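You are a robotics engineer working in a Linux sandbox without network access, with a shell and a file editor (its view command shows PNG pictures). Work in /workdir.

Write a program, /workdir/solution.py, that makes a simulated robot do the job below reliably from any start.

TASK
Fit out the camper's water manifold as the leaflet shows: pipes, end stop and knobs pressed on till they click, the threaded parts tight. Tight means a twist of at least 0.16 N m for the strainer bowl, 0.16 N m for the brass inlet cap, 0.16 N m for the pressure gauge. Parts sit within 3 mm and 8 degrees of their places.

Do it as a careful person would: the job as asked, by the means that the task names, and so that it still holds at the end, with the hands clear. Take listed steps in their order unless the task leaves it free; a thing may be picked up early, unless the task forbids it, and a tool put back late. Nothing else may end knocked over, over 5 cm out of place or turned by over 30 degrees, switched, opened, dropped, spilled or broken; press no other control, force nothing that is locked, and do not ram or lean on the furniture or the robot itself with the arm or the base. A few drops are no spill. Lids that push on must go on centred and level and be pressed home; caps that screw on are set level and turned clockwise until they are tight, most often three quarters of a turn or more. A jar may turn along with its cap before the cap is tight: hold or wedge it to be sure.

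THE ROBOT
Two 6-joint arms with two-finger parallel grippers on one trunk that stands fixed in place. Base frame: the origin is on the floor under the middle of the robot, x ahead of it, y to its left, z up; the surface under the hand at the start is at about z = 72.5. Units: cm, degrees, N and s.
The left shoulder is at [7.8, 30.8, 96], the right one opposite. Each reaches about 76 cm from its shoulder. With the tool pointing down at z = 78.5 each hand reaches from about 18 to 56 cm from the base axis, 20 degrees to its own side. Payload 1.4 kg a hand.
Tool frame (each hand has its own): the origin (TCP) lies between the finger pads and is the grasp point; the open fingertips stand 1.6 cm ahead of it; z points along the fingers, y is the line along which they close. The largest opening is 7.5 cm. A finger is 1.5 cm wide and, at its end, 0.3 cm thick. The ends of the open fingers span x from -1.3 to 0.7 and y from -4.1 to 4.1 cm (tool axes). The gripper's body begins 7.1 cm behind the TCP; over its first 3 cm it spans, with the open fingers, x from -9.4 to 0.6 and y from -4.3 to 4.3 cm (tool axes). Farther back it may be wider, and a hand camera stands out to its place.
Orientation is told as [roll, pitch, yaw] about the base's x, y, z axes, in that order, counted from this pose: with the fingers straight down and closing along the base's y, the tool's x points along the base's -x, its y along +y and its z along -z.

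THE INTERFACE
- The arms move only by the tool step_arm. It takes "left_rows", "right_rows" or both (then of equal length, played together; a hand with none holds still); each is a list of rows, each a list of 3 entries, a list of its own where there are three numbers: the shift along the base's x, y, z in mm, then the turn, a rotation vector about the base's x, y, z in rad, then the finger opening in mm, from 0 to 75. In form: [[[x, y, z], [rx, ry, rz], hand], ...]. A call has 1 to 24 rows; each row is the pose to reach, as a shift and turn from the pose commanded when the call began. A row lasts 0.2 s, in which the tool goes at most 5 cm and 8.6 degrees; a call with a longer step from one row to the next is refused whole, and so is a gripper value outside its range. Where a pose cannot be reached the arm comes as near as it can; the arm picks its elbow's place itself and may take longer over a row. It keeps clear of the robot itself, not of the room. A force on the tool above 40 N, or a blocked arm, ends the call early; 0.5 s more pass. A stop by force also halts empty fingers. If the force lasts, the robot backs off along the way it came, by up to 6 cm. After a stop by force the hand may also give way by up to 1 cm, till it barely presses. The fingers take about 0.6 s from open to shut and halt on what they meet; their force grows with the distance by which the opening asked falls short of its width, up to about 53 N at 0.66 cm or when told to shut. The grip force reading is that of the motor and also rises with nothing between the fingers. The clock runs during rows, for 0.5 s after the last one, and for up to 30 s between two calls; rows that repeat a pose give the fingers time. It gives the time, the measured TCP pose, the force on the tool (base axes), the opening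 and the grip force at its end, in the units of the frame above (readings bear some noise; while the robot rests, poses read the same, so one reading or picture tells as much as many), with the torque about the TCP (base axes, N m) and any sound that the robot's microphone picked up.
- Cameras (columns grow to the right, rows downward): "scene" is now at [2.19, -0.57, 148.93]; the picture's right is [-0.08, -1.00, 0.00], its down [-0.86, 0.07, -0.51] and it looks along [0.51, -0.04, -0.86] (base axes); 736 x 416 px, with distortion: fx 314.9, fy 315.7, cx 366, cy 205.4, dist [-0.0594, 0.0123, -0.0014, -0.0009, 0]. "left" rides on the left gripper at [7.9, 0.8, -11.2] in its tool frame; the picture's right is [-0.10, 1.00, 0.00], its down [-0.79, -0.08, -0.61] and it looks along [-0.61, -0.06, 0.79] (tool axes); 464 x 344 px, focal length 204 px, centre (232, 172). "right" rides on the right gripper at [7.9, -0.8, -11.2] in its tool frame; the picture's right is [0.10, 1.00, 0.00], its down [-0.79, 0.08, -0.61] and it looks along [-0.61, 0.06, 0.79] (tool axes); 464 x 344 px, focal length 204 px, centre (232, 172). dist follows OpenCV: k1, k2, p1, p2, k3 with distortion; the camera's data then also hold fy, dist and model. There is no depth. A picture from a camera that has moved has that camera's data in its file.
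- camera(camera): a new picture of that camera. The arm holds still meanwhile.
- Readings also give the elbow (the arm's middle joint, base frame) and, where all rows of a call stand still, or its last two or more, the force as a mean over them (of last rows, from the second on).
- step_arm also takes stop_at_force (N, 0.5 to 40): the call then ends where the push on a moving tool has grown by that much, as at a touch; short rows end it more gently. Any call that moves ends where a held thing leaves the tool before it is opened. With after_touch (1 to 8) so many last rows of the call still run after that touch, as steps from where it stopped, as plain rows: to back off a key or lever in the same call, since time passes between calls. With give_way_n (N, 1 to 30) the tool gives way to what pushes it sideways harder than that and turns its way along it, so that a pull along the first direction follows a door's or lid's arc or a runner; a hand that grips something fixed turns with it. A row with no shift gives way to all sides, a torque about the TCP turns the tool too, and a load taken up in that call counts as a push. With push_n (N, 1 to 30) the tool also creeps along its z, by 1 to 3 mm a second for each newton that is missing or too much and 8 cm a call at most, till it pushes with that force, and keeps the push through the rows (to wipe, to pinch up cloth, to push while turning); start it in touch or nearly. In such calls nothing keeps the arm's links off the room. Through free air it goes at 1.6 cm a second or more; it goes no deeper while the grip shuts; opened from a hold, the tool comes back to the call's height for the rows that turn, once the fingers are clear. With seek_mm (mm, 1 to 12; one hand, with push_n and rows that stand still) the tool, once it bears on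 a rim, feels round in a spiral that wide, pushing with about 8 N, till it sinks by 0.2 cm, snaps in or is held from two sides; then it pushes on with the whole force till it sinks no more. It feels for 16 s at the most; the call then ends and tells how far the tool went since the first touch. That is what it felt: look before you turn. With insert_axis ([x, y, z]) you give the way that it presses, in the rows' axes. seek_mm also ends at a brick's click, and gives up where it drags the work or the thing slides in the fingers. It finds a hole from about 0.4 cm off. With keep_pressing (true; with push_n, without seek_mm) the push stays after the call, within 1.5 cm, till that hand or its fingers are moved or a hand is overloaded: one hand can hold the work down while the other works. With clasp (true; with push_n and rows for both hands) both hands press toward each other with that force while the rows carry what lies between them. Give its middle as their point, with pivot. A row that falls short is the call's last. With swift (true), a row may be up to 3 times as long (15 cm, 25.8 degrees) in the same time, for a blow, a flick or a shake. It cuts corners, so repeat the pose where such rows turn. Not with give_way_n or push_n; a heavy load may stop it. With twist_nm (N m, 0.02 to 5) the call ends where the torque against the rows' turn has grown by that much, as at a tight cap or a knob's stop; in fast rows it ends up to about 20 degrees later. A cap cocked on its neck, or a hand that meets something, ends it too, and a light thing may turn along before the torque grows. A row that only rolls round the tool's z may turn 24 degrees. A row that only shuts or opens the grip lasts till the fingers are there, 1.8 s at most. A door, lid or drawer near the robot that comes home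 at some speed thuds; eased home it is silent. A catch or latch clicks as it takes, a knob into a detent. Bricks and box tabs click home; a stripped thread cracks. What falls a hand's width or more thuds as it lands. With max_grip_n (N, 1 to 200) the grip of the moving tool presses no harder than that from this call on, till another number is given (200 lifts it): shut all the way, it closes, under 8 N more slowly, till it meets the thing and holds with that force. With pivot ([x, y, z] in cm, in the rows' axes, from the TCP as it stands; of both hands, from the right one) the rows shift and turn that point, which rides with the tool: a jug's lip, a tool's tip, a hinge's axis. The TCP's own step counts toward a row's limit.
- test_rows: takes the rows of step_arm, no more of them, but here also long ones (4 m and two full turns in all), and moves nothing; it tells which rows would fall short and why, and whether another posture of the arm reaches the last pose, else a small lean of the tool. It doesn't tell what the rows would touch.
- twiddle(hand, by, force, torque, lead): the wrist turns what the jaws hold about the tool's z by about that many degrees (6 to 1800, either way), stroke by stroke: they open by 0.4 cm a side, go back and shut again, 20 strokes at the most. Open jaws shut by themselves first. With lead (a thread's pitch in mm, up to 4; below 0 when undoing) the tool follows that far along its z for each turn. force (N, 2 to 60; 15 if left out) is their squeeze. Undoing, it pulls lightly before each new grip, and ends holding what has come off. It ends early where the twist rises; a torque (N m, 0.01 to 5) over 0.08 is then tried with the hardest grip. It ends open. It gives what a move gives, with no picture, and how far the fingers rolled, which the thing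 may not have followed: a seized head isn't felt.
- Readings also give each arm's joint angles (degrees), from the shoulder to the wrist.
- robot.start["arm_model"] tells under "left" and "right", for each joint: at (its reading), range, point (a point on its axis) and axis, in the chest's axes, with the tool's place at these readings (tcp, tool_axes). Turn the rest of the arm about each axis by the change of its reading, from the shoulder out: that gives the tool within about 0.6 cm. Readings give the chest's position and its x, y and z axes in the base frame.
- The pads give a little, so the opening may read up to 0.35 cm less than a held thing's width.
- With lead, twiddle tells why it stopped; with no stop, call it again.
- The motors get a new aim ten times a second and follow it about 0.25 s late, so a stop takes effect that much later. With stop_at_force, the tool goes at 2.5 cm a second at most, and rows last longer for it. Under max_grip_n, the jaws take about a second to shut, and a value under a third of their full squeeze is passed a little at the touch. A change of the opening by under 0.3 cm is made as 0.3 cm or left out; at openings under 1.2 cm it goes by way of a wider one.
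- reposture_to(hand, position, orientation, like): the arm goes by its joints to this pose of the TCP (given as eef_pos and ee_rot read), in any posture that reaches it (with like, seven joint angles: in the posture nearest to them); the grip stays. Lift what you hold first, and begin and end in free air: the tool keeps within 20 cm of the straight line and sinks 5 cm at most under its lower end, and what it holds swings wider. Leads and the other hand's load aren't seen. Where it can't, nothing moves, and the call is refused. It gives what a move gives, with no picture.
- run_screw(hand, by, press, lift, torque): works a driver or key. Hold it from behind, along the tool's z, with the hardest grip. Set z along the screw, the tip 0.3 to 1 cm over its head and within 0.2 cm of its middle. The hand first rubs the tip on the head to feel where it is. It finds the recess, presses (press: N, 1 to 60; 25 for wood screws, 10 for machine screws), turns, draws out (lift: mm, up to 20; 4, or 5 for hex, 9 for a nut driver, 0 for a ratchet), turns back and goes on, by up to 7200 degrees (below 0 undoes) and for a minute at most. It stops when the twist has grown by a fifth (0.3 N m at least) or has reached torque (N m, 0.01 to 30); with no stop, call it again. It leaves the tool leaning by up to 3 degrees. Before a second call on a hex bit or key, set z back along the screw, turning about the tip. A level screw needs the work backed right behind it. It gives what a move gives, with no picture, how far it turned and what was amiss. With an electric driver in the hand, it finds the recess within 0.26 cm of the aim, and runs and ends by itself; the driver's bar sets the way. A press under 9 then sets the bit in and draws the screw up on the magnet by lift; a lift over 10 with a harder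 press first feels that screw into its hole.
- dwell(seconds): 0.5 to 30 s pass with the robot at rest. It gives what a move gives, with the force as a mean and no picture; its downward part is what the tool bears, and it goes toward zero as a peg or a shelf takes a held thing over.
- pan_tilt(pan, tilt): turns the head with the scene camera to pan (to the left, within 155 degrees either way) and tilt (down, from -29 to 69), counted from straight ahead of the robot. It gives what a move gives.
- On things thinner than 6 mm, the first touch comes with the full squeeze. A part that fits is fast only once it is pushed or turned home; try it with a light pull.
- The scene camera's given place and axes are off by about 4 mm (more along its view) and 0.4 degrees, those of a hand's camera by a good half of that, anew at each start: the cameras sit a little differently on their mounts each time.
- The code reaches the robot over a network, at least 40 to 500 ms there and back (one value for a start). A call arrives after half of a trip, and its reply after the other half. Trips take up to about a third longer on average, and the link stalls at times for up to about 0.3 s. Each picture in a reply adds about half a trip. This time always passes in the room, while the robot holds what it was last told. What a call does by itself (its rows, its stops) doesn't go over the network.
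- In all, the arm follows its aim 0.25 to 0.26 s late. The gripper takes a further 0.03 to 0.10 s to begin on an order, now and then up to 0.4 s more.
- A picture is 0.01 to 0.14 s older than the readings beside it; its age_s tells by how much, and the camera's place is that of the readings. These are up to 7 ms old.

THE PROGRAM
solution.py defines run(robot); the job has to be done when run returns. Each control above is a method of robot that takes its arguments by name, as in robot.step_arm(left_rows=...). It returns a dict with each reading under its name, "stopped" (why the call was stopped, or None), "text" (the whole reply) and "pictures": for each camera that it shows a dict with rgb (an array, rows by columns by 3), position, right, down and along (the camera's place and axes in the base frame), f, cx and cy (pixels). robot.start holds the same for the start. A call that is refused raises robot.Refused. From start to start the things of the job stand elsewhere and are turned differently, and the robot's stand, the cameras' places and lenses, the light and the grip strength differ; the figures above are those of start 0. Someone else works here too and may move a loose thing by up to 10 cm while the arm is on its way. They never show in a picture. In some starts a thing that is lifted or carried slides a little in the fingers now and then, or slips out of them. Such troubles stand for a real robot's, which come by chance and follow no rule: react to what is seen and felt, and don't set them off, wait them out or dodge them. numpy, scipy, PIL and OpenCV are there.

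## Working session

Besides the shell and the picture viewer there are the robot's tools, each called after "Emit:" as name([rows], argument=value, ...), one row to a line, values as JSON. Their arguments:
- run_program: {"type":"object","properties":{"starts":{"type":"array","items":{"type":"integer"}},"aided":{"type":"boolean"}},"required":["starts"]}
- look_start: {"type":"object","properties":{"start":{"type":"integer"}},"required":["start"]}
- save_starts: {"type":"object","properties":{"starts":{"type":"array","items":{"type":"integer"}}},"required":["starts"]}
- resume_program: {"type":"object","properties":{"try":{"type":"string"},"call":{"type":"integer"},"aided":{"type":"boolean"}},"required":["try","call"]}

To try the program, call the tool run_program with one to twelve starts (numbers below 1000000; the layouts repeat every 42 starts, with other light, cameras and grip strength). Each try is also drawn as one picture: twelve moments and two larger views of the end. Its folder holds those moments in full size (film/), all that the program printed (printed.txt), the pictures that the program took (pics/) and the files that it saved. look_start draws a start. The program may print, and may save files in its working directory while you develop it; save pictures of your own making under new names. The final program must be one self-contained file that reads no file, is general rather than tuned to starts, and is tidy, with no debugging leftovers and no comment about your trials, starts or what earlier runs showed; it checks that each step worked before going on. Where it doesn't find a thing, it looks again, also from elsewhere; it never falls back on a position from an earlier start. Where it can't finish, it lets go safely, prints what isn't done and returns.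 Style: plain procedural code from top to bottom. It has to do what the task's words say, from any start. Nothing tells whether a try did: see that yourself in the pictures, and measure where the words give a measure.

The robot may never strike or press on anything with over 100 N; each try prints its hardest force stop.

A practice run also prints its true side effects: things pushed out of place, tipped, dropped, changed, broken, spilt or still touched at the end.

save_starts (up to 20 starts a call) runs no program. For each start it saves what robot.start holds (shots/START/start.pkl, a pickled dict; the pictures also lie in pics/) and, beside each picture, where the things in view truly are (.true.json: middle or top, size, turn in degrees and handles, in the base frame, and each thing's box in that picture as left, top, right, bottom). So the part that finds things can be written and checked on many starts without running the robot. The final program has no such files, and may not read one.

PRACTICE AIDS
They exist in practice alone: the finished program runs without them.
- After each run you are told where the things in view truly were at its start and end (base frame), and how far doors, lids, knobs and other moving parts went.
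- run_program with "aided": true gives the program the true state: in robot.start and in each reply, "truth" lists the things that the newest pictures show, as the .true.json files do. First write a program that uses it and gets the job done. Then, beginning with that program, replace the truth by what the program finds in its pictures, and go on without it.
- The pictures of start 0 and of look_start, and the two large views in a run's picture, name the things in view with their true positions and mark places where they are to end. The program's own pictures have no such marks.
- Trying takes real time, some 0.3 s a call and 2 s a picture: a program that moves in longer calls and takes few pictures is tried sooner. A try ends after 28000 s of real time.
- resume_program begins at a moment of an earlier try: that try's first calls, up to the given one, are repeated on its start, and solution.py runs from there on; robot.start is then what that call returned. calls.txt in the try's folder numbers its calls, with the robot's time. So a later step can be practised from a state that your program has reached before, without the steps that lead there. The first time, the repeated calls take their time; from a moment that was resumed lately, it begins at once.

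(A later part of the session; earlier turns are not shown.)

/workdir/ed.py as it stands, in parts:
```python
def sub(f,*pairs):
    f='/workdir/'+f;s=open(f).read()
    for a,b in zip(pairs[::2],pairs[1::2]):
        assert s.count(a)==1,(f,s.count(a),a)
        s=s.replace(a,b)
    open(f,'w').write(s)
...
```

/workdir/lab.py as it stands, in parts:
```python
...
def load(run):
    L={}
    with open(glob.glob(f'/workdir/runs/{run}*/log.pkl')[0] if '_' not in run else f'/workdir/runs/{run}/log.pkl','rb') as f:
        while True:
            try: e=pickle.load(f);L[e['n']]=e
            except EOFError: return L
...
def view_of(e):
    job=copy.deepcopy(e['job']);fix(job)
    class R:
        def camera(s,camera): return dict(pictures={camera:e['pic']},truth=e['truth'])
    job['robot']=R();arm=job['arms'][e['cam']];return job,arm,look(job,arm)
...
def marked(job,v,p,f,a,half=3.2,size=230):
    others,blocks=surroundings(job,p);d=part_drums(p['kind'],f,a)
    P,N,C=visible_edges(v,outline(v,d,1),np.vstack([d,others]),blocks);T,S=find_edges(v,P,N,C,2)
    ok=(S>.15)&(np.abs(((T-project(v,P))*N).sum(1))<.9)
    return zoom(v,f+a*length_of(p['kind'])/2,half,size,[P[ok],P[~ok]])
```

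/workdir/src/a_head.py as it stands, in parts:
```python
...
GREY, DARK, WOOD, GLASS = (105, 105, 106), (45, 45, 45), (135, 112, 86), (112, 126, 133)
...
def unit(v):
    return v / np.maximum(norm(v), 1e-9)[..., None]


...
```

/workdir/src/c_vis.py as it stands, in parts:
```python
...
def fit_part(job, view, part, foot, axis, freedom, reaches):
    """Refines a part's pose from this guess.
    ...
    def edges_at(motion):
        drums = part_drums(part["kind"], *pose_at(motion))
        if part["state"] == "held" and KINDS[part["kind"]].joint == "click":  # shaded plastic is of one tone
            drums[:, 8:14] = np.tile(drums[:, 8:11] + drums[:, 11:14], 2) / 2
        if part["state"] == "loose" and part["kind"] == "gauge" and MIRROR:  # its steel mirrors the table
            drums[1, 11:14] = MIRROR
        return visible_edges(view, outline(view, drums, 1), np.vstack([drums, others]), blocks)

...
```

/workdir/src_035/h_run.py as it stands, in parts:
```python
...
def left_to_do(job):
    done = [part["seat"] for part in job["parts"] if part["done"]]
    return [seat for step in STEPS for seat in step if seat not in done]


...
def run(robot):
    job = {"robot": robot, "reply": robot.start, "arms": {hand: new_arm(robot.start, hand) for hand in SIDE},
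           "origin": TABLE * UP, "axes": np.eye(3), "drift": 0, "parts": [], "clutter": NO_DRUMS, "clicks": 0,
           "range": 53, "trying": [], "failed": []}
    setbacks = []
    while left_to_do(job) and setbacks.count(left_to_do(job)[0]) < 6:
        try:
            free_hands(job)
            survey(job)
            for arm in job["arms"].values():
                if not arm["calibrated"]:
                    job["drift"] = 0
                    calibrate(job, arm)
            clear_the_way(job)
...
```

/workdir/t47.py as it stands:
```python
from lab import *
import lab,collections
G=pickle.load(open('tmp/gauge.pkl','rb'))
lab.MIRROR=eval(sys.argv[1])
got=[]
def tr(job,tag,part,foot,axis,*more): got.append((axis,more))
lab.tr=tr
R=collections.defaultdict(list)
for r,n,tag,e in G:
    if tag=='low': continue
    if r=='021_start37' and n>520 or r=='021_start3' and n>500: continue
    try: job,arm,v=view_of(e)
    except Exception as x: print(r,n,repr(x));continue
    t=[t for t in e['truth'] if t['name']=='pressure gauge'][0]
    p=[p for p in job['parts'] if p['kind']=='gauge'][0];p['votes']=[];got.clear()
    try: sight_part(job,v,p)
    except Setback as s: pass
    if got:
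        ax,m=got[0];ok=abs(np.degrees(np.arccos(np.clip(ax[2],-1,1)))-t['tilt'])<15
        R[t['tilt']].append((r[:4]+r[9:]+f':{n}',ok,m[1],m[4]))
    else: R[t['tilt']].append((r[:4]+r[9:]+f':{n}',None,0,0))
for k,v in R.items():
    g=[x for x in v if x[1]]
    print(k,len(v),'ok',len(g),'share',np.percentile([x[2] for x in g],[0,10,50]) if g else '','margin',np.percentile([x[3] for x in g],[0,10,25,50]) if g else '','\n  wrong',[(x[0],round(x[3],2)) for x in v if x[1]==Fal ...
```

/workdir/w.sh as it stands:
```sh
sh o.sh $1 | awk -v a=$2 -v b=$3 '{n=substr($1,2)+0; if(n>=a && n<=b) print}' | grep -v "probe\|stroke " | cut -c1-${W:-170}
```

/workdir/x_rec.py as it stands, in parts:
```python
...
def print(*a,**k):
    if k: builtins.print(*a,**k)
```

View /workdir/tmp/a.png

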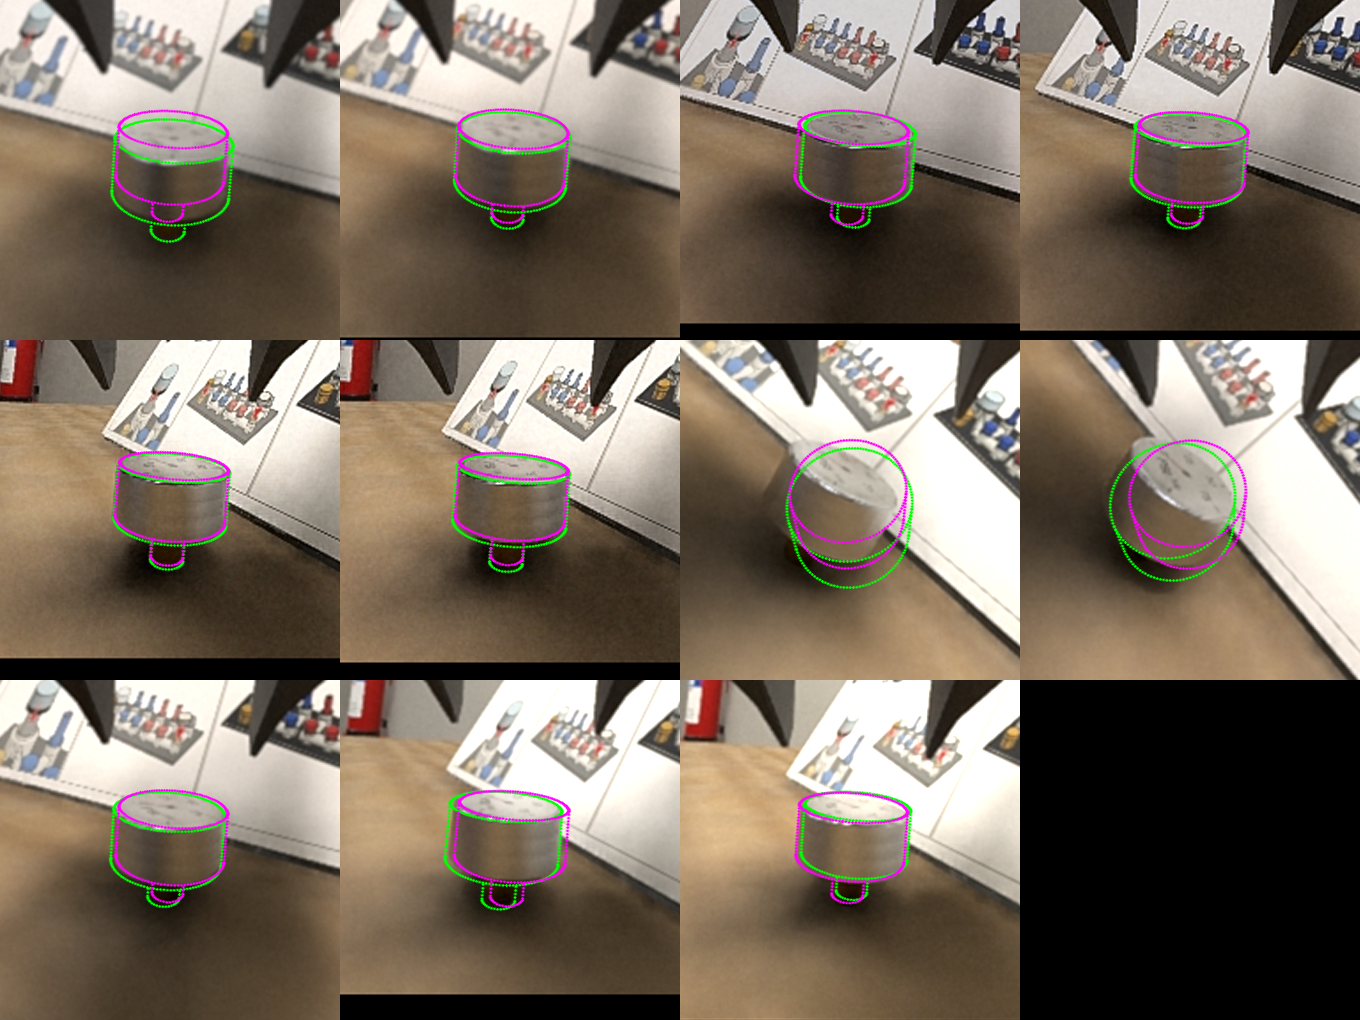

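```bash
cd /workdir && cat > t49.py <<'E'
from lab import *
import lab
G=pickle.load(open('tmp/gauge.pkl','rb'));ims=[]
for r,n,tag,e in G:
    if tag=='low' and r in('035_start1016','031_start72','035_start1010','035_start1034'):
        job,arm,v=view_of(e);p=[p for p in job['parts'] if p['kind']=='gauge'][0];foot,depth=p['seen']
        fr=np.c_[np.diag([0.13, 0.13, 0.1, 0.02, 0.02, 0.07]), depth];row=[]
        for lab.MIRROR in (None,WOOD):
            f=fit_part(job,v,p,foot,p['axis'],fr,(7,4,2));print(r,n,f.share,10*(f.foot-foot));row.append(marked(job,v,p,f.foot,f.axis,3.8,330))
        ims.append(np.vstack(row))
cv2.imwrite('tmp/a.png',np.hstack(ims))
E
OMP_NUM_THREADS=1 python t49.py; sh w.sh 035_start1016 505 524 | cut -c1-170;  sh w.sh 035_start422 488 535 | cut -c1-170
```

```text
031_start72 475 0.28353658536585363 [ 2.52  0.57 -0.66]
031_start72 475 0.41706161137440756 [ 2.93  0.77 -0.86]
035_start1010 525 0.7508196721311475 [ 1.03 -1.99  1.47]
035_start1010 525 0.7364016736401674 [ 0.74 -2.48  1.29]
035_start1016 512 0.3879598662207358 [-1.09 -0.52  0.46]
035_start1016 512 0.23605150214592274 [ 2.31 -0.41 -2.1 ]
035_start1034 460 0.40425531914893614 [ 2.63 -0.18 -1.33]
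035_start1034 460 0.6424581005586593 [ 2.52 -0.35 -1.27]
[508] sight gauge ax [-1.4 1.5] 0.65 0.47 False margin 0.19 | err [0.4 -10. -1.] tilt 0 72.5
[512] low gauge ax [-0. 0.4] 0.39 by [-1.09 -0.52 0.46] 0.0 | err [-0.3 -10.8 -0.6] tilt 0 72.5
[517] settle [-3.32 -1.88 -4.79] 0.22 26.92
[519] load gauge ax [2.6 0.6] 0.65 slid [-0.74 0.44 0.47] | err [1.4 -8. 0.4] tilt 4 79.2
[522] load gauge ax [-0.5 0.5] 0.61 slid [-0.13 0.4 -0.19] | err [1. -9.1 0.3] tilt 1 79.0
[524] entered 1 [-0.29 -0.46 -2.39]
[493] locate right 0.48 12 drift [0. 0. -0.]
[493] SETBACK the gauge is not where it was seen
[497] PLAN ('gauge', -3.8, -14.0) right phi 8 y 0.0 pad 0.26 pick 10.54 total 10.96 from [72.03 -10.32] to None
[501] sight gauge ax [-0.1 -0.7] 0.57 0.38 False margin 0.12 | err [-6. -8.8 -0.3] tilt 0 72.5
[504] PLAN ('gauge', -3.8, -14.0) right phi 48 y 0.0 pad 0.0 pick 2.61 total 5.87 from [69.01 -10.16] to None
[507] SETBACK the gauge is not where it was seen
[511] PLAN ('gauge', -3.8, -14.0) right phi 56 y 0.0 pad 0.59 pick 5.55 total 9.85 from [69.07 -10.18] to None
[515] sight gauge ax [-1.7 -0.8] 0.45 0.44 True margin 0.21 | err [-5.9 -4.3 -0.5] tilt 0 72.5
[515] PLAN ('gauge', -3.8, -14.0) right phi 52 y 0.0 pad 0.0 pick 4.97 total 8.71 from [69.06 -9.71] to None
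[518] sight gauge ax [-1.7 0.1] 0.42 0.46 True margin 0.37 | err [-6.2 -3.9 -0.5] tilt 0 72.5
[522] low gauge ax [0.4 -0.1] 0.72 by [0.14 -0.54 0.42] 0.0 | err [-5.4 -4.5 -0.1] tilt 0 72.5
[530] load gauge ax [1.6 0.4] 0.65 slid [1.06 0.53 0.63] | err [-5.2 -3. 0.6] tilt 2 79.2
[533] load gauge ax [0.3 0.6] 0.64 slid [1.26 0.56 0.56] | err [-5.4 -3.3 -0.1] tilt 1 78.8
[535] entered 1 [-0.99 0.57 -4.04]
```

View /workdir/tmp/a.png

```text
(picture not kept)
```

```bash
cd /workdir && python - <<'E'
from ed import *
sub('src/c_vis.py',
'''        if part["state"] == "loose" and part["kind"] == "gauge" and MIRROR:  # its steel mirrors the table
            drums[1, 11:14] = MIRROR
''','''        if part["state"] == "loose" and part["kind"] == "gauge" and unit(view["at"] - pivot)[2] > 0.55:
            drums[1, 11:14] = WOOD  # seen from above, its steel side mirrors the table
''')
sub('src/h_run.py','left_to_do(job)[0]) < 6','left_to_do(job)[0]) < 8')
E
export OMP_NUM_THREADS=1; sh bx.sh; (python t47.py None > tmp/o1.txt 2>&1 & timeout 500 python mock.py 024_start9 > tmp/o2.txt 2>&1; wait); sed 's/np.float64//g' tmp/o1.txt; tail -5 tmp/o2.txt | cut -c1-300
```

```text
180 13 ok 9 share [0.34 0.49 0.77] margin [0.16 0.18 0.19 0.21] 
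  wrong [('025_19:438', (0.09)), ('025_19:442', (0.03))] 
  none ['021_27:485', '028_14:508']
46 19 ok 14 share [0.64 0.7  0.82] margin [0.   0.03 0.03 0.05] 
  wrong [('021_3:459', (0.05)), ('021_3:469', (0.04)), ('021_3:480', (0.03)), ('021_3:486', (0.06)), ('021_3:496', (0.05))] 
  none []
92 17 ok 16 share [0.43 0.59 0.69] margin [0.13 0.2  0.22 0.23] 
  wrong [] 
  none ['025_19:462']
0 69 ok 62 share [0.38 0.6  0.81] margin [0.01 0.08 0.11 0.14] 
  wrong [('035_437:513', (0.02))] 
  none ['022_2:50', '023_2:458', '035_1010:499', '035_1010:507', '035_422:493', '035_422:507']
calls 487 145 s; not on: []
```

Emit:
run_program(starts=[36,38,437,422,1010,1011,1013,1025,1027,1030,1045,1022], aided=true)

```text
start 36: the program ran to its end; ended at 2187 s after 750 calls; force stops 0; side effects: none; picture: runs/037_start36/film.png
truly, at the start (base frame, cm): strainer screen middle [27.2, 18.9, 74.3], turned -60.0 degrees; blue pipe middle [43.1, -21.2, 76.3], turned -90.0 degrees; blue valve knob middle [33.5, 14.7, 73.6], turned -90.0 degrees; blue pipe middle [48.5, -21.2, 76.3], turned -90.0 degrees; blue valve knob middle [57.2, 41.9, 73.6], turned 133.0 degrees; red pipe middle [43.1, -27.8, 76.3], turned -90.0 degrees; red valve knob middle [52.3, 30.8, 73.6], turned -50.0 degrees; red pipe middle [48.5, -27.8, 76.3], turned -90.0 degrees; red valve knob middle [42.9, 33.9, 73.6], turned 86.0 degrees; end stop middle [48.0, -16.6, 73.5], turned -162.0 degrees; strainer bowl middle [35.2, 33.6, 74.7], turned 151.0 degrees; brass inlet cap middle [72.5, -16.1, 73.2], turned -45.0 degrees; pressure gauge middle [50.9, -35.7, 74.2], turned -38.0 degrees; parts board middle [48.5, -24.5, 73.5], turned -90.0 degrees; manifold panel middle [49.4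, 3.0, 75.4], turned -90.0 degrees
truly, at the end (base frame, cm): strainer screen middle [52.6, 14.6, 78.5], turned -36.0 degrees; blue pipe middle [53.0, 3.6, 79.4], turned -67.0 degrees; blue valve knob middle [45.2, 3.6, 78.4], turned -113.0 degrees; blue pipe middle [53.0, 8.3, 79.4], turned -70.0 degrees; blue valve knob middle [45.2, 8.3, 78.4], turned 72.0 degrees; red pipe middle [53.0, -5.8, 79.4], turned -66.0 degrees; red valve knob middle [45.2, -5.8, 78.4], turned -94.0 degrees; red pipe middle [53.0, -1.1, 79.4], turned -69.0 degrees; red valve knob middle [45.2, -1.1, 78.4], turned 32.0 degrees; end stop middle [53.0, -10.7, 78.0], turned 129.0 degrees; strainer bowl middle [52.6, 14.6, 78.9], turned 154.0 degrees; brass inlet cap middle [44.8, 14.6, 77.5], turned -19.0 degrees; pressure gauge middle [45.2, -11.2, 79.2], turned 11.0 degrees; pump head middle [37.5, -60.0, 75.0], turned -90.0 degrees; furred valve plate middle [49.5, -61.0, 73.1], turned -90.0 degrees

start 38: the program ran to its end; ended at 2187 s after 756 calls; force stops 0; side effects: none; picture: runs/037_start38/film.png
truly, at the start (base frame, cm): strainer screen middle [32.5, 8.7, 74.3], turned -165.0 degrees; blue pipe middle [42.7, -19.8, 76.3], turned -90.0 degrees; blue valve knob middle [29.8, 25.1, 73.6], turned -69.0 degrees; blue pipe middle [48.1, -19.7, 76.3], turned -90.0 degrees; blue valve knob middle [49.3, 26.5, 73.6], turned -86.0 degrees; red pipe middle [42.7, -26.4, 76.3], turned -90.0 degrees; red valve knob middle [38.3, 26.1, 73.6], turned -15.0 degrees; red pipe middle [48.1, -26.3, 76.3], turned -90.0 degrees; red valve knob middle [42.7, 38.7, 73.6], turned -59.0 degrees; end stop middle [61.8, 10.8, 73.5], turned -93.0 degrees;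 strainer bowl middle [55.4, 26.9, 74.7], turned 85.0 degrees; brass inlet cap middle [27.8, 3.2, 73.2], turned 128.0 degrees; pressure gauge middle [54.9, -33.0, 74.2], turned -107.0 degrees; manifold panel middle [49.4, 3.0, 75.4], turned -90.0 degrees; parts board middle [48.1, -23.0, 73.5], turned -90.0 degrees
truly, at the end (base frame, cm): strainer screen middle [54.5, 14.4, 78.5], turned -140.0 degrees; blue pipe middle [54.1, 3.4, 79.4], turned -75.0 degrees; blue valve knob middle [46.7, 8.7, 78.4], turned -100.0 degrees; blue pipe middle [54.5, 8.1, 79.4], turned -69.0 degrees; blue valve knob middle [46.3, 4.0, 78.4], turned -142.0 degrees; red pipe middle [53.4, -6.0, 79.4], turned -73.0 degrees; red valve knob middle [46.0, -0.7, 78.4], turned -68.0 degrees; red pipe middle [53.7, -1.3, 79.4], turned -68.0 degrees; red valve knob middle [45.6, -5.4, 78.4], turned -123.0 degrees; end stop middle [53.0, -10.8, 78.0], turned 172.0 degrees; strainer bowl middle [54.5, 14.4, 78.9], turned 90.0 degrees; brass inlet cap middle [46.8, 15.0, 77.5], turned 179.0 degrees; pressure gauge middle [45.2, -10.8, 79.2], turned -73.0 degrees; pump head middle [37.5, -60.0, 75.0], turned -90.0 degrees; furred valve plate middle [49.5, -61.0, 73.1], turned -90.0 degrees

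start 437: the program ran to its end; ended at 2376 s after 742 calls; force stops 0; side effects: none; picture: runs/037_start437/film.png
truly, at the start (base frame, cm): strainer screen middle [50.3, 26.6, 74.3], turned -1.0 degrees; blue pipe middle [51.8, -27.8, 76.3], turned -125.0 degrees; blue valve knob middle [30.3, 19.2, 73.6], turned -119.0 degrees; blue pipe middle [56.2, -30.9, 76.3], turned -125.0 degrees; blue valve knob middle [33.3, 29.0, 73.6], turned 178.0 degrees; red pipe middle [48.0, -33.2, 76.3], turned -125.0 degrees; red valve knob middle [37.5, 15.0, 73.6], turned -124.0 degrees; red pipe middle [52.4, -36.3, 76.3], turned -125.0 degrees; red valve knob middle [49.5, 37.8, 73.6], turned -107.0 degrees; end stop middle [63.1, -10.6, 73.5], turned 128.0 degrees; strainer bowl middle [30.1, 1.7, 74.7], turned -162.0 degrees; brass inlet cap middle [37.0, 0.0, 73.2], turned 51.0 degrees; pressure gauge middle [26.9, -33.5, 74.2], turned -47.0 degrees; parts board middle [54.3, -33.6, 73.5], turned -125.0 degrees; manifold panel middle [49.3, -2.0, 75.4], turned -90.0 degrees
truly, at the end (base frame, cm): strainer screen middle [52.7, 9.5, 78.5], turned -20.0 degrees; blue pipe middle [53.1, 3.2, 79.4], turned -89.0 degrees; blue valve knob middle [45.3, 3.2, 78.4], turned -144.0 degrees; blue pipe middle [53.1, -1.5, 79.4], turned -94.0 degrees; blue valve knob middle [45.3, -1.5, 78.4], turned 133.0 degrees; red pipe middle [53.1, -10.9, 79.4], turned -99.0 degrees; red valve knob middle [45.3, -10.9, 78.4], turned -155.0 degrees; red pipe middle [53.1, -6.2, 79.4], turned -90.0 degrees; red valve knob middle [45.3, -6.2, 78.4], turned -166.0 degrees; end stop middle [53.1, -15.8, 78.0], turned -179.0 degrees; strainer bowl middle [52.7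, 9.5, 78.9], turned -122.0 degrees; brass inlet cap middle [44.9, 9.5, 77.5], turned 123.0 degrees; pressure gauge middle [45.3, -16.3, 79.2], turned -40.0 degrees; pump head middle [37.5, -65.0, 75.0], turned -90.0 degrees; furred valve plate middle [49.5, -66.0, 73.1], turned -90.0 degrees

start 422: the program ran to its end; ended at 2315 s after 804 calls; force stops 0; side effects: none; picture: runs/037_start422/film.png
truly, at the start (base frame, cm): strainer screen middle [57.7, 30.6, 74.3], turned 101.0 degrees; blue pipe middle [44.0, -21.8, 76.3], turned -100.0 degrees; blue pipe middle [49.3, -22.7, 76.3], turned -100.0 degrees; blue valve knob middle [41.2, 35.0, 73.6], turned -44.0 degrees; red pipe middle [42.8, -28.3, 76.3], turned -100.0 degrees; red valve knob middle [35.6, 26.6, 73.6], turned -166.0 degrees; red pipe middle [48.1, -29.2, 76.3], turned -100.0 degrees; red valve knob middle [51.5, 35.8, 73.6], turned -78.0 degrees; end stop middle [64.0, -26.6, 73.5], turned 1.0 degrees; brass inlet cap middle [42.7, -11.4, 73.2], turned 27.0 degrees; pressure gauge middle [69.6, -9.3, 74.2], turned -115.0 degrees; manifold panel middle [54.4, 3.0, 75.4], turned -90.0 degrees; pump head middle [42.5, -60.0, 75.0], turned -90.0 degrees; parts board middle [48.7, -26.0, 73.5], turned -100.0 degrees; furred valve plate middle [54.5, -61.0, 73.1], turned -90.0 degrees
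truly, at the end (base frame, cm): strainer screen middle [57.5, 14.5, 78.5], turned 92.0 degrees; blue pipe middle [57.5, 8.3, 79.4], turned -72.0 degrees; blue valve knob middle [49.5, 4.0, 78.4], turned -135.0 degrees; blue pipe middle [57.3, 3.6, 79.4], turned -80.0 degrees; blue valve knob middle [49.7, 8.7, 78.4], turned -107.0 degrees; red pipe middle [57.0, -1.1, 79.4], turned -74.0 degrees; red valve knob middle [49.2, -0.7, 78.4], turned 146.0 degrees; red pipe middle [56.7, -5.8, 79.4], turned -76.0 degrees; red valve knob middle [49.0, -5.4, 78.4], turned -124.0 degrees; end stop middle [56.5, -10.7, 78.0], turned -105.0 degrees; strainer bowl middle [57.5, 14.6, 78.9], turned 139.0 degrees; brass inlet cap middle [49.7, 15.0, 77.5], turned 106.0 degrees; pressure gauge middle [48.7, -10.8, 79.2], turned -115.0 degrees; pump head middle [42.5, -60.0, 75.0], turned -90.0 degrees
Looking things over again, since the gauge is not where it was seen.
Looking things over again, since the gauge is not where it was seen.
Looking things over again, since the gauge is not where it was seen.
Looking things over again, since the gauge is not where it was seen.
Looking things over again, since the gauge is not where it was seen.
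Looking things over again, since the cap is not where it was seen.

start 1010: the program ran to its end; ended at 2335 s after 754 calls; force stops 0; side effects: none; picture: runs/037_start1010/film.png
truly, at the start (base frame, cm): strainer screen middle [57.7, 30.6, 74.3], turned 101.0 degrees; blue pipe middle [44.0, -21.8, 76.3], turned -100.0 degrees; blue valve knob middle [50.8, 23.5, 73.6], turned -96.0 degrees; blue pipe middle [49.3, -22.7, 76.3], turned -100.0 degrees; blue valve knob middle [41.2, 35.0, 73.6], turned -44.0 degrees; red pipe middle [42.8, -28.3, 76.3], turned -100.0 degrees; red valve knob middle [35.6, 26.6, 73.6], turned -166.0 degrees; red pipe middle [48.1, -29.2, 76.3], turned -100.0 degrees; red valve knob middle [51.5, 35.8, 73.6], turned -78.0 degrees; end stop middle [64.0, -26.6, 73.5], turned 1.0 degrees; strainer bowl middle [68.7, 38.1, 74.7], turned 156.0 degrees; brass inlet cap middle [42.7, -11.4, 73.2], turned 27.0 degrees; pressure gauge middle [69.6, -9.3, 74.2], turned -115.0 degrees; pump head middle [42.5, -60.0, 75.0], turned -90.0 degrees; parts board middle [48.7, -26.0, 73.5], turned -100.0 degrees; furred valve plate middle [54.5, -61.0, 73.1], turned -90.0 degrees
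truly, at the end (base frame, cm): strainer screen middle [57.0, 14.3, 78.5], turned 81.0 degrees; blue pipe middle [57.0, 8.1, 79.4], turned -72.0 degrees; blue valve knob middle [48.9, 3.9, 78.4], turned -137.0 degrees; blue pipe middle [56.7, 3.4, 79.4], turned -79.0 degrees; blue valve knob middle [49.2, 8.6, 78.4], turned -107.0 degrees; red pipe middle [56.0, -6.0, 79.4], turned -79.0 degrees; red valve knob middle [48.6, -0.8, 78.4], turned 150.0 degrees; red pipe middle [56.4, -1.3, 79.4], turned -90.0 degrees; red valve knob middle [48.3, -5.5, 78.4], turned -127.0 degrees; end stop middle [55.7, -10.9, 78.0], turned 121.0 degrees; strainer bowl middle [57.0, 14.4, 78.9], turned 134.0 degrees; brass inlet cap middle [49.2, 14.9, 77.5], turned 23.0 degrees; pressure gauge middle [47.9, -10.9, 79.2], turned -135.0 degrees; pump head middle [42.5, -60.0, 75.0], turned -90.0 degrees
Looking things over again, since the gauge is not where it was seen.
Looking things over again, since the gauge is not where it was seen.

start 1011: the program ran to its end; ended at 2242 s after 774 calls; force stops 0; side effects: none; picture: runs/037_start1011/film.png
truly, at the start (base frame, cm): strainer screen middle [64.1, 24.2, 74.3], turned -42.0 degrees; blue pipe middle [40.8, -23.7, 76.3], turned -75.0 degrees; blue valve knob middle [36.4, 25.6, 73.6], turned -80.0 degrees; blue pipe middle [46.0, -22.2, 76.3], turned -75.0 degrees; blue valve knob middle [30.9, 30.1, 73.6], turned -90.0 degrees; red pipe middle [42.5, -30.0, 76.3], turned -75.0 degrees; red valve knob middle [57.6, 29.4, 73.6], turned -117.0 degrees; red pipe middle [47.8, -28.6, 76.3], turned -75.0 degrees; red valve knob middle [47.2, 30.4, 73.6], turned -80.0 degrees; end stop middle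 [61.3, 9.3, 73.5], turned -92.0 degrees; strainer bowl middle [34.9, 16.9, 74.7], turned 144.0 degrees; brass inlet cap middle [35.0, 0.6, 73.2], turned 101.0 degrees; pressure gauge middle [36.7, -28.3, 74.1], turned 28.0 degrees; parts board middle [46.9, -25.4, 73.5], turned -75.0 degrees; manifold panel middle [49.4, 3.0, 75.4], turned -90.0 degrees
truly, at the end (base frame, cm): strainer screen middle [53.1, 14.5, 78.5], turned -57.0 degrees; blue pipe middle [53.3, 8.1, 79.4], turned -45.0 degrees; blue valve knob middle [45.4, 3.6, 78.4], turned -124.0 degrees; blue pipe middle [53.2, 3.4, 79.4], turned -56.0 degrees; blue valve knob middle [45.5, 8.3, 78.4], turned -148.0 degrees; red pipe middle [53.0, -6.0, 79.4], turned -53.0 degrees; red valve knob middle [45.3, -1.1, 78.4], turned -173.0 degrees; red pipe middle [53.1, -1.3, 79.4], turned -44.0 degrees; red valve knob middle [45.2, -5.8, 78.4], turned -123.0 degrees; end stop middle [52.8, -10.9, 78.0], turned 156.0 degrees; strainer bowl middle [53.1, 14.4, 78.9], turned 173.0 degrees; brass inlet cap middle [45.3, 14.6, 77.5], turned 143.0 degrees; pressure gauge middle [45.0, -11.2, 79.2], turned 52.0 degrees; pump head middle [37.5, -60.0, 75.0], turned -90.0 degrees; furred valve plate middle [49.5, -61.0, 73.1], turned -90.0 degrees
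Looking things over again, since the gauge would not go onto its seat.

start 1013: the program ran to its end; ended at 2239 s after 733 calls; force stops 0; side effects: none; picture: runs/037_start1013/film.png
truly, at the start (base frame, cm): strainer screen middle [28.1, 23.7, 74.3], turned 121.0 degrees; blue pipe middle [48.7, -15.8, 76.3], turned -95.0 degrees; blue valve knob middle [42.1, 30.5, 73.6], turned -107.0 degrees; blue pipe middle [54.1, -16.3, 76.3], turned -95.0 degrees; blue valve knob middle [34.4, 38.2, 73.6], turned -68.0 degrees; red pipe middle [48.1, -22.3, 76.3], turned -95.0 degrees; red valve knob middle [34.6, 28.3, 73.6], turned 139.0 degrees; red pipe middle [53.4, -22.8, 76.3], turned -95.0 degrees; red valve knob middle [32.6, 46.4, 73.6], turned -19.0 degrees; end stop middle [60.6, -3.9, 73.5], turned 14.0 degrees; strainer bowl middle [46.7, 42.1, 74.7], turned -33.0 degrees; brass inlet cap middle [33.1, 17.6, 73.2], turned 45.0 degrees; pressure gauge middle [37.1, -9.8, 74.2], turned -57.0 degrees; pump head middle [37.5, -55.0, 75.0], turned -90.0 degrees; manifold panel middle [49.4, 8.0, 75.4], turned -90.0 degrees; furred valve plate middle [49.5, -56.0, 73.1], turned -90.0 degrees
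truly, at the end (base frame, cm): strainer screen middle [53.3, 19.7, 78.5], turned 134.0 degrees; blue pipe middle [53.4, 13.4, 79.4], turned -71.0 degrees; blue valve knob middle [45.4, 9.0, 78.4], turned -165.0 degrees; blue pipe middle [53.2, 8.7, 79.4], turned -73.0 degrees; blue valve knob middle [45.6, 13.7, 78.4], turned -145.0 degrees; red pipe middle [52.8, -0.7, 79.4], turned -73.0 degrees; red valve knob middle [45.2, 4.4, 78.4], turned 87.0 degrees; red pipe middle [53.0, 4.0, 79.4], turned -69.0 degrees; red valve knob middle [45.0, -0.3, 78.4], turned -94.0 degrees; end stop middle [52.6, -5.6, 78.0], turned 157.0 degrees; strainer bowl middle [53.3, 19.7, 78.9], turned -43.0 degrees; brass inlet cap middle [45.5, 20.1, 77.5], turned 91.0 degrees; pressure gauge middle [44.8, -5.7, 79.2], turned -43.0 degrees; pump head middle [37.5, -55.0, 75.0], turned -90.0 degrees; furred valve plate middle [49.5, -56.0, 73.1], turned -90.0 degrees; pump motor middle [48.5, -72.0, 78.8], turned -90.0 degrees

start 1025: the program ran to its end; ended at 2066 s after 733 calls; force stops 0; side effects: none; picture: runs/037_start1025/film.png
truly, at the start (base frame, cm): strainer screen middle [50.3, 26.6, 74.3], turned -1.0 degrees; blue pipe middle [51.8, -27.8, 76.3], turned -125.0 degrees; blue valve knob middle [30.3, 19.2, 73.6], turned -119.0 degrees; blue pipe middle [56.2, -30.9, 76.3], turned -125.0 degrees; blue valve knob middle [33.3, 29.0, 73.6], turned 178.0 degrees; red pipe middle [48.0, -33.2, 76.3], turned -125.0 degrees; red valve knob middle [37.5, 15.0, 73.6], turned -124.0 degrees; red pipe middle [52.4, -36.3, 76.3], turned -125.0 degrees; red valve knob middle [49.5, 37.8, 73.6], turned -107.0 degrees; end stop middle [63.1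, -10.6, 73.5], turned 128.0 degrees; strainer bowl middle [30.1, 1.7, 74.7], turned -162.0 degrees; brass inlet cap middle [37.0, 0.0, 73.2], turned 51.0 degrees; pressure gauge middle [26.9, -33.5, 74.2], turned -47.0 degrees; manifold panel middle [49.3, -2.0, 75.4], turned -90.0 degrees; pump head middle [37.5, -65.0, 75.0], turned -90.0 degrees; furred valve plate middle [49.5, -66.0, 73.1], turned -90.0 degrees
truly, at the end (base frame, cm): strainer screen middle [53.8, 9.7, 78.5], turned -14.0 degrees; blue pipe middle [53.9, 3.4, 79.4], turned -94.0 degrees; blue valve knob middle [46.1, 3.9, 78.4], turned -148.0 degrees; blue pipe middle [53.6, -1.3, 79.4], turned -92.0 degrees; blue valve knob middle [45.8, -0.8, 78.4], turned 125.0 degrees; red pipe middle [53.0, -10.7, 79.4], turned -103.0 degrees; red valve knob middle [45.2, -10.2, 78.4], turned -158.0 degrees; red pipe middle [53.3, -6.0, 79.4], turned -96.0 degrees; red valve knob middle [45.5, -5.5, 78.4], turned -170.0 degrees; end stop middle [52.7, -15.5, 78.0], turned -157.0 degrees; strainer bowl middle [53.9, 9.7, 78.9], turned -125.0 degrees; brass inlet cap middle [46.1, 10.2, 77.5], turned 121.0 degrees; pressure gauge middle [44.9, -15.6, 79.2], turned -46.0 degrees; pump head middle [37.5, -65.0, 75.0], turned -90.0 degrees

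start 1027: the program ran to its end; ended at 2095 s after 706 calls; force stops 0; side effects: none; picture: runs/037_start1027/film.png
truly, at the start (base frame, cm): strainer screen middle [59.3, 37.2, 74.3], turned 86.0 degrees; blue pipe middle [41.2, -24.6, 76.3], turned -102.0 degrees; blue valve knob middle [36.2, 27.4, 73.6], turned -97.0 degrees; blue pipe middle [46.5, -25.7, 76.3], turned -102.0 degrees; blue valve knob middle [43.4, 27.0, 73.6], turned 105.0 degrees; red pipe middle [39.8, -31.0, 76.3], turned -102.0 degrees; red valve knob middle [34.3, 14.3, 73.6], turned -32.0 degrees; red pipe middle [45.1, -32.1, 76.3], turned -102.0 degrees; red valve knob middle [28.1, 38.7, 73.6], turned 173.0 degrees; end stop middle [61.5, -30.8, 73.5], turned 47.0 degrees; strainer bowl middle [54.7, 29.1, 74.7], turned -108.0 degrees; brass inlet cap middle [36.7, -13.4, 73.2], turned 74.0 degrees; pressure gauge middle [34.9, -24.4, 74.2], turned 112.0 degrees; pump head middle [37.5, -60.0, 75.0], turned -90.0 degrees; manifold panel middle [49.4, 3.0, 75.4], turned -90.0 degrees; parts board middle [45.8, -28.9, 73.5], turned -102.0 degrees
truly, at the end (base frame, cm): strainer screen middle [53.4, 14.6, 78.5], turned 59.0 degrees; blue pipe middle [54.0, 3.7, 79.4], turned -71.0 degrees; blue valve knob middle [46.1, 8.4, 78.4], turned -122.0 degrees; blue pipe middle [53.9, 8.4, 79.4], turned -67.0 degrees; blue valve knob middle [46.2, 3.7, 78.4], turned 54.0 degrees; red pipe middle [54.0, -5.7, 79.4], turned -69.0 degrees; red valve knob middle [46.2, -5.7, 78.4], turned -59.0 degrees; red pipe middle [54.0, -1.0, 79.4], turned -65.0 degrees; red valve knob middle [46.2, -1.0, 78.4], turned 60.0 degrees; end stop middle [54.1, -10.6,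 78.0], turned -76.0 degrees; strainer bowl middle [53.5, 14.7, 78.9], turned -98.0 degrees; brass inlet cap middle [45.7, 14.6, 77.5], turned 124.0 degrees; pressure gauge middle [46.3, -11.1, 79.2], turned 166.0 degrees; pump head middle [37.5, -60.0, 75.0], turned -90.0 degrees; furred valve plate middle [49.5, -61.0, 73.1], turned -90.0 degrees
Looking things over again, since the blue knob is not where it was seen.

start 1030: the program ran to its end; ended at 2287 s after 750 calls; force stops 0; side effects: none; picture: runs/037_start1030/film.png
truly, at the start (base frame, cm): strainer screen middle [31.1, 39.8, 74.3], turned -57.0 degrees; blue pipe middle [33.7, -22.1, 76.3], turned -80.0 degrees; blue valve knob middle [41.3, 30.6, 73.6], turned -113.0 degrees; blue pipe middle [39.0, -21.2, 76.3], turned -80.0 degrees; blue valve knob middle [47.6, 26.0, 73.6], turned 143.0 degrees; red pipe middle [34.8, -28.6, 76.3], turned -80.0 degrees; red valve knob middle [33.6, 15.9, 73.6], turned -65.0 degrees; red pipe middle [40.1, -27.7, 76.3], turned -80.0 degrees; red valve knob middle [51.9, 38.5, 73.6], turned 19.0 degrees; end stop middle [63.4, 0.0, 73.5], turned 173.0 degrees; strainer bowl middle [35.0, 32.7, 74.7], turned -7.0 degrees; brass inlet cap middle [31.5, -37.5, 73.2], turned -175.0 degrees; pressure gauge middle [64.4, -16.5, 74.2], turned -140.0 degrees; manifold panel middle [49.4, 3.0, 75.4], turned -90.0 degrees; parts board middle [39.5, -24.5, 73.5], turned -80.0 degrees
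truly, at the end (base frame, cm): strainer screen middle [53.6, 14.5, 78.5], turned -107.0 degrees; blue pipe middle [53.9, 8.1, 79.4], turned -41.0 degrees; blue valve knob middle [46.1, 8.1, 78.4], turned -174.0 degrees; blue pipe middle [53.9, 3.4, 79.4], turned -63.0 degrees; blue valve knob middle [46.1, 3.4, 78.4], turned 100.0 degrees; red pipe middle [53.9, -1.3, 79.4], turned -62.0 degrees; red valve knob middle [46.2, -6.0, 78.4], turned -91.0 degrees; red pipe middle [54.0, -6.0, 79.4], turned -57.0 degrees; red valve knob middle [46.1, -1.3, 78.4], turned -44.0 degrees; end stop middle [54.0, -10.9, 78.0], turned -177.0 degrees; strainer bowl middle [53.5, 14.4, 78.9], turned -5.0 degrees; brass inlet cap middle [45.7, 14.4, 77.5], turned -52.0 degrees; pressure gauge middle [46.2, -11.4, 79.2], turned -110.0 degrees; pump head middle [37.5, -60.0, 75.0], turned -90.0 degrees; furred valve plate middle [49.5, -61.0, 73.1], turned -90.0 degrees

start 1045: the program ran to its end; ended at 2084 s after 731 calls; force stops 0; side effects: none; picture: runs/037_start1045/film.png
truly, at the start (base frame, cm): strainer screen middle [54.5, 33.2, 74.3], turned -33.0 degrees; blue pipe middle [40.3, -33.8, 76.3], turned -76.0 degrees; blue valve knob middle [56.4, 15.6, 73.6], turned -95.0 degrees; blue pipe middle [45.6, -32.5, 76.3], turned -76.0 degrees; blue valve knob middle [36.5, 15.3, 73.6], turned -56.0 degrees; red pipe middle [41.9, -40.2, 76.3], turned -76.0 degrees; red valve knob middle [43.9, 16.6, 73.6], turned 32.0 degrees; red pipe middle [47.1, -38.9, 76.3], turned -76.0 degrees; red valve knob middle [51.6, 25.5, 73.6], turned -66.0 degrees; end stop middle [70.4, -40.6, 73.5], turned -37.0 degrees; strainer bowl middle [37.5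, 5.8, 74.7], turned 133.0 degrees; brass inlet cap middle [34.2, -3.9, 73.2], turned 77.0 degrees; pressure gauge middle [35.9, -42.9, 74.6], turned 115.0 degrees; parts board middle [46.4, -35.7, 73.5], turned -76.0 degrees; manifold panel middle [54.3, -7.0, 75.4], turned -90.0 degrees
truly, at the end (base frame, cm): strainer screen middle [57.1, 4.7, 78.5], turned -61.0 degrees; blue pipe middle [57.3, -6.2, 79.4], turned -45.0 degrees; blue valve knob middle [49.5, -1.4, 78.4], turned -132.0 degrees; blue pipe middle [57.3, -1.5, 79.4], turned -38.0 degrees; blue valve knob middle [49.5, -6.1, 78.4], turned -63.0 degrees; red pipe middle [57.1, -15.6, 79.4], turned -48.0 degrees; red valve knob middle [49.3, -15.5, 78.4], turned 5.0 degrees; red pipe middle [57.2, -10.9, 79.4], turned -48.0 degrees; red valve knob middle [49.4, -10.8, 78.4], turned -104.0 degrees; end stop middle [57.0, -20.5, 78.0], turned -62.0 degrees; strainer bowl middle [57.0, 4.8, 78.9], turned 153.0 degrees; brass inlet cap middle [49.3, 4.9, 77.5], turned 116.0 degrees; pressure gauge middle [49.2, -20.9, 79.2], turned -77.0 degrees; pump head middle [42.5, -70.0, 75.0], turned -90.0 degrees; parts board middle [46.3, -35.7, 73.5], turned -77.0 degrees

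start 1022: the program ran to its end; ended at 2318 s after 772 calls; force stops 0; side effects: none; picture: runs/037_start1022/film.png
truly, at the start (base frame, cm): strainer screen middle [55.8, 38.2, 74.3], turned -65.0 degrees; blue pipe middle [48.6, -13.8, 76.3], turned -93.0 degrees; blue valve knob middle [50.8, 30.8, 73.6], turned 108.0 degrees; blue pipe middle [53.9, -14.1, 76.3], turned -93.0 degrees; blue valve knob middle [61.7, 36.4, 73.6], turned 57.0 degrees; red pipe middle [48.2, -20.4, 76.3], turned -93.0 degrees; red valve knob middle [66.9, 20.3, 73.6], turned -5.0 degrees; red pipe middle [53.6, -20.7, 76.3], turned -93.0 degrees; red valve knob middle [42.0, 42.2, 73.6], turned 116.0 degrees; end stop middle [46.1, -36.0, 73.5], turned -177.0 degrees; strainer bowl middle [44.0, 34.4, 74.7], turned 141.0 degrees; brass inlet cap middle [38.0, 16.8, 73.2], turned 64.0 degrees; pressure gauge middle [65.5, -27.9, 74.2], turned 161.0 degrees; parts board middle [53.7, -17.4, 73.5], turned -93.0 degrees; manifold panel middle [54.4, 8.0, 75.4], turned -90.0 degrees; pump head middle [42.5, -55.0, 75.0], turned -90.0 degrees
truly, at the end (base frame, cm): strainer screen middle [58.1, 19.9, 78.5], turned -83.0 degrees; blue pipe middle [58.4, 13.6, 79.4], turned -68.0 degrees; blue valve knob middle [50.5, 9.1, 78.4], turned 53.0 degrees; blue pipe middle [58.3, 8.9, 79.4], turned -71.0 degrees; blue valve knob middle [50.6, 13.8, 78.4], turned -1.0 degrees; red pipe middle [58.1, -0.5, 79.4], turned -78.0 degrees; red valve knob middle [50.4, 4.4, 78.4], turned -27.0 degrees; red pipe middle [58.2, 4.2, 79.4], turned -74.0 degrees; red valve knob middle [50.3, -0.3, 78.4], turned 64.0 degrees; end stop middle [58.0, -5.4, 78.0], turned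 155.0 degrees; strainer bowl middle [58.2, 19.9, 78.9], turned 136.0 degrees; brass inlet cap middle [50.4, 20.1, 77.5], turned 96.0 degrees; pressure gauge middle [50.2, -5.7, 79.2], turned -3.0 degrees; pump head middle [42.5, -55.0, 75.0], turned -90.0 degrees
Looking things over again, since the right arm was stopped: stopped in row 8 (right hand): the held thing left the tool; the commanded pose is now the measured one.
Looking things over again, since the gauge is not where it was seen.
```

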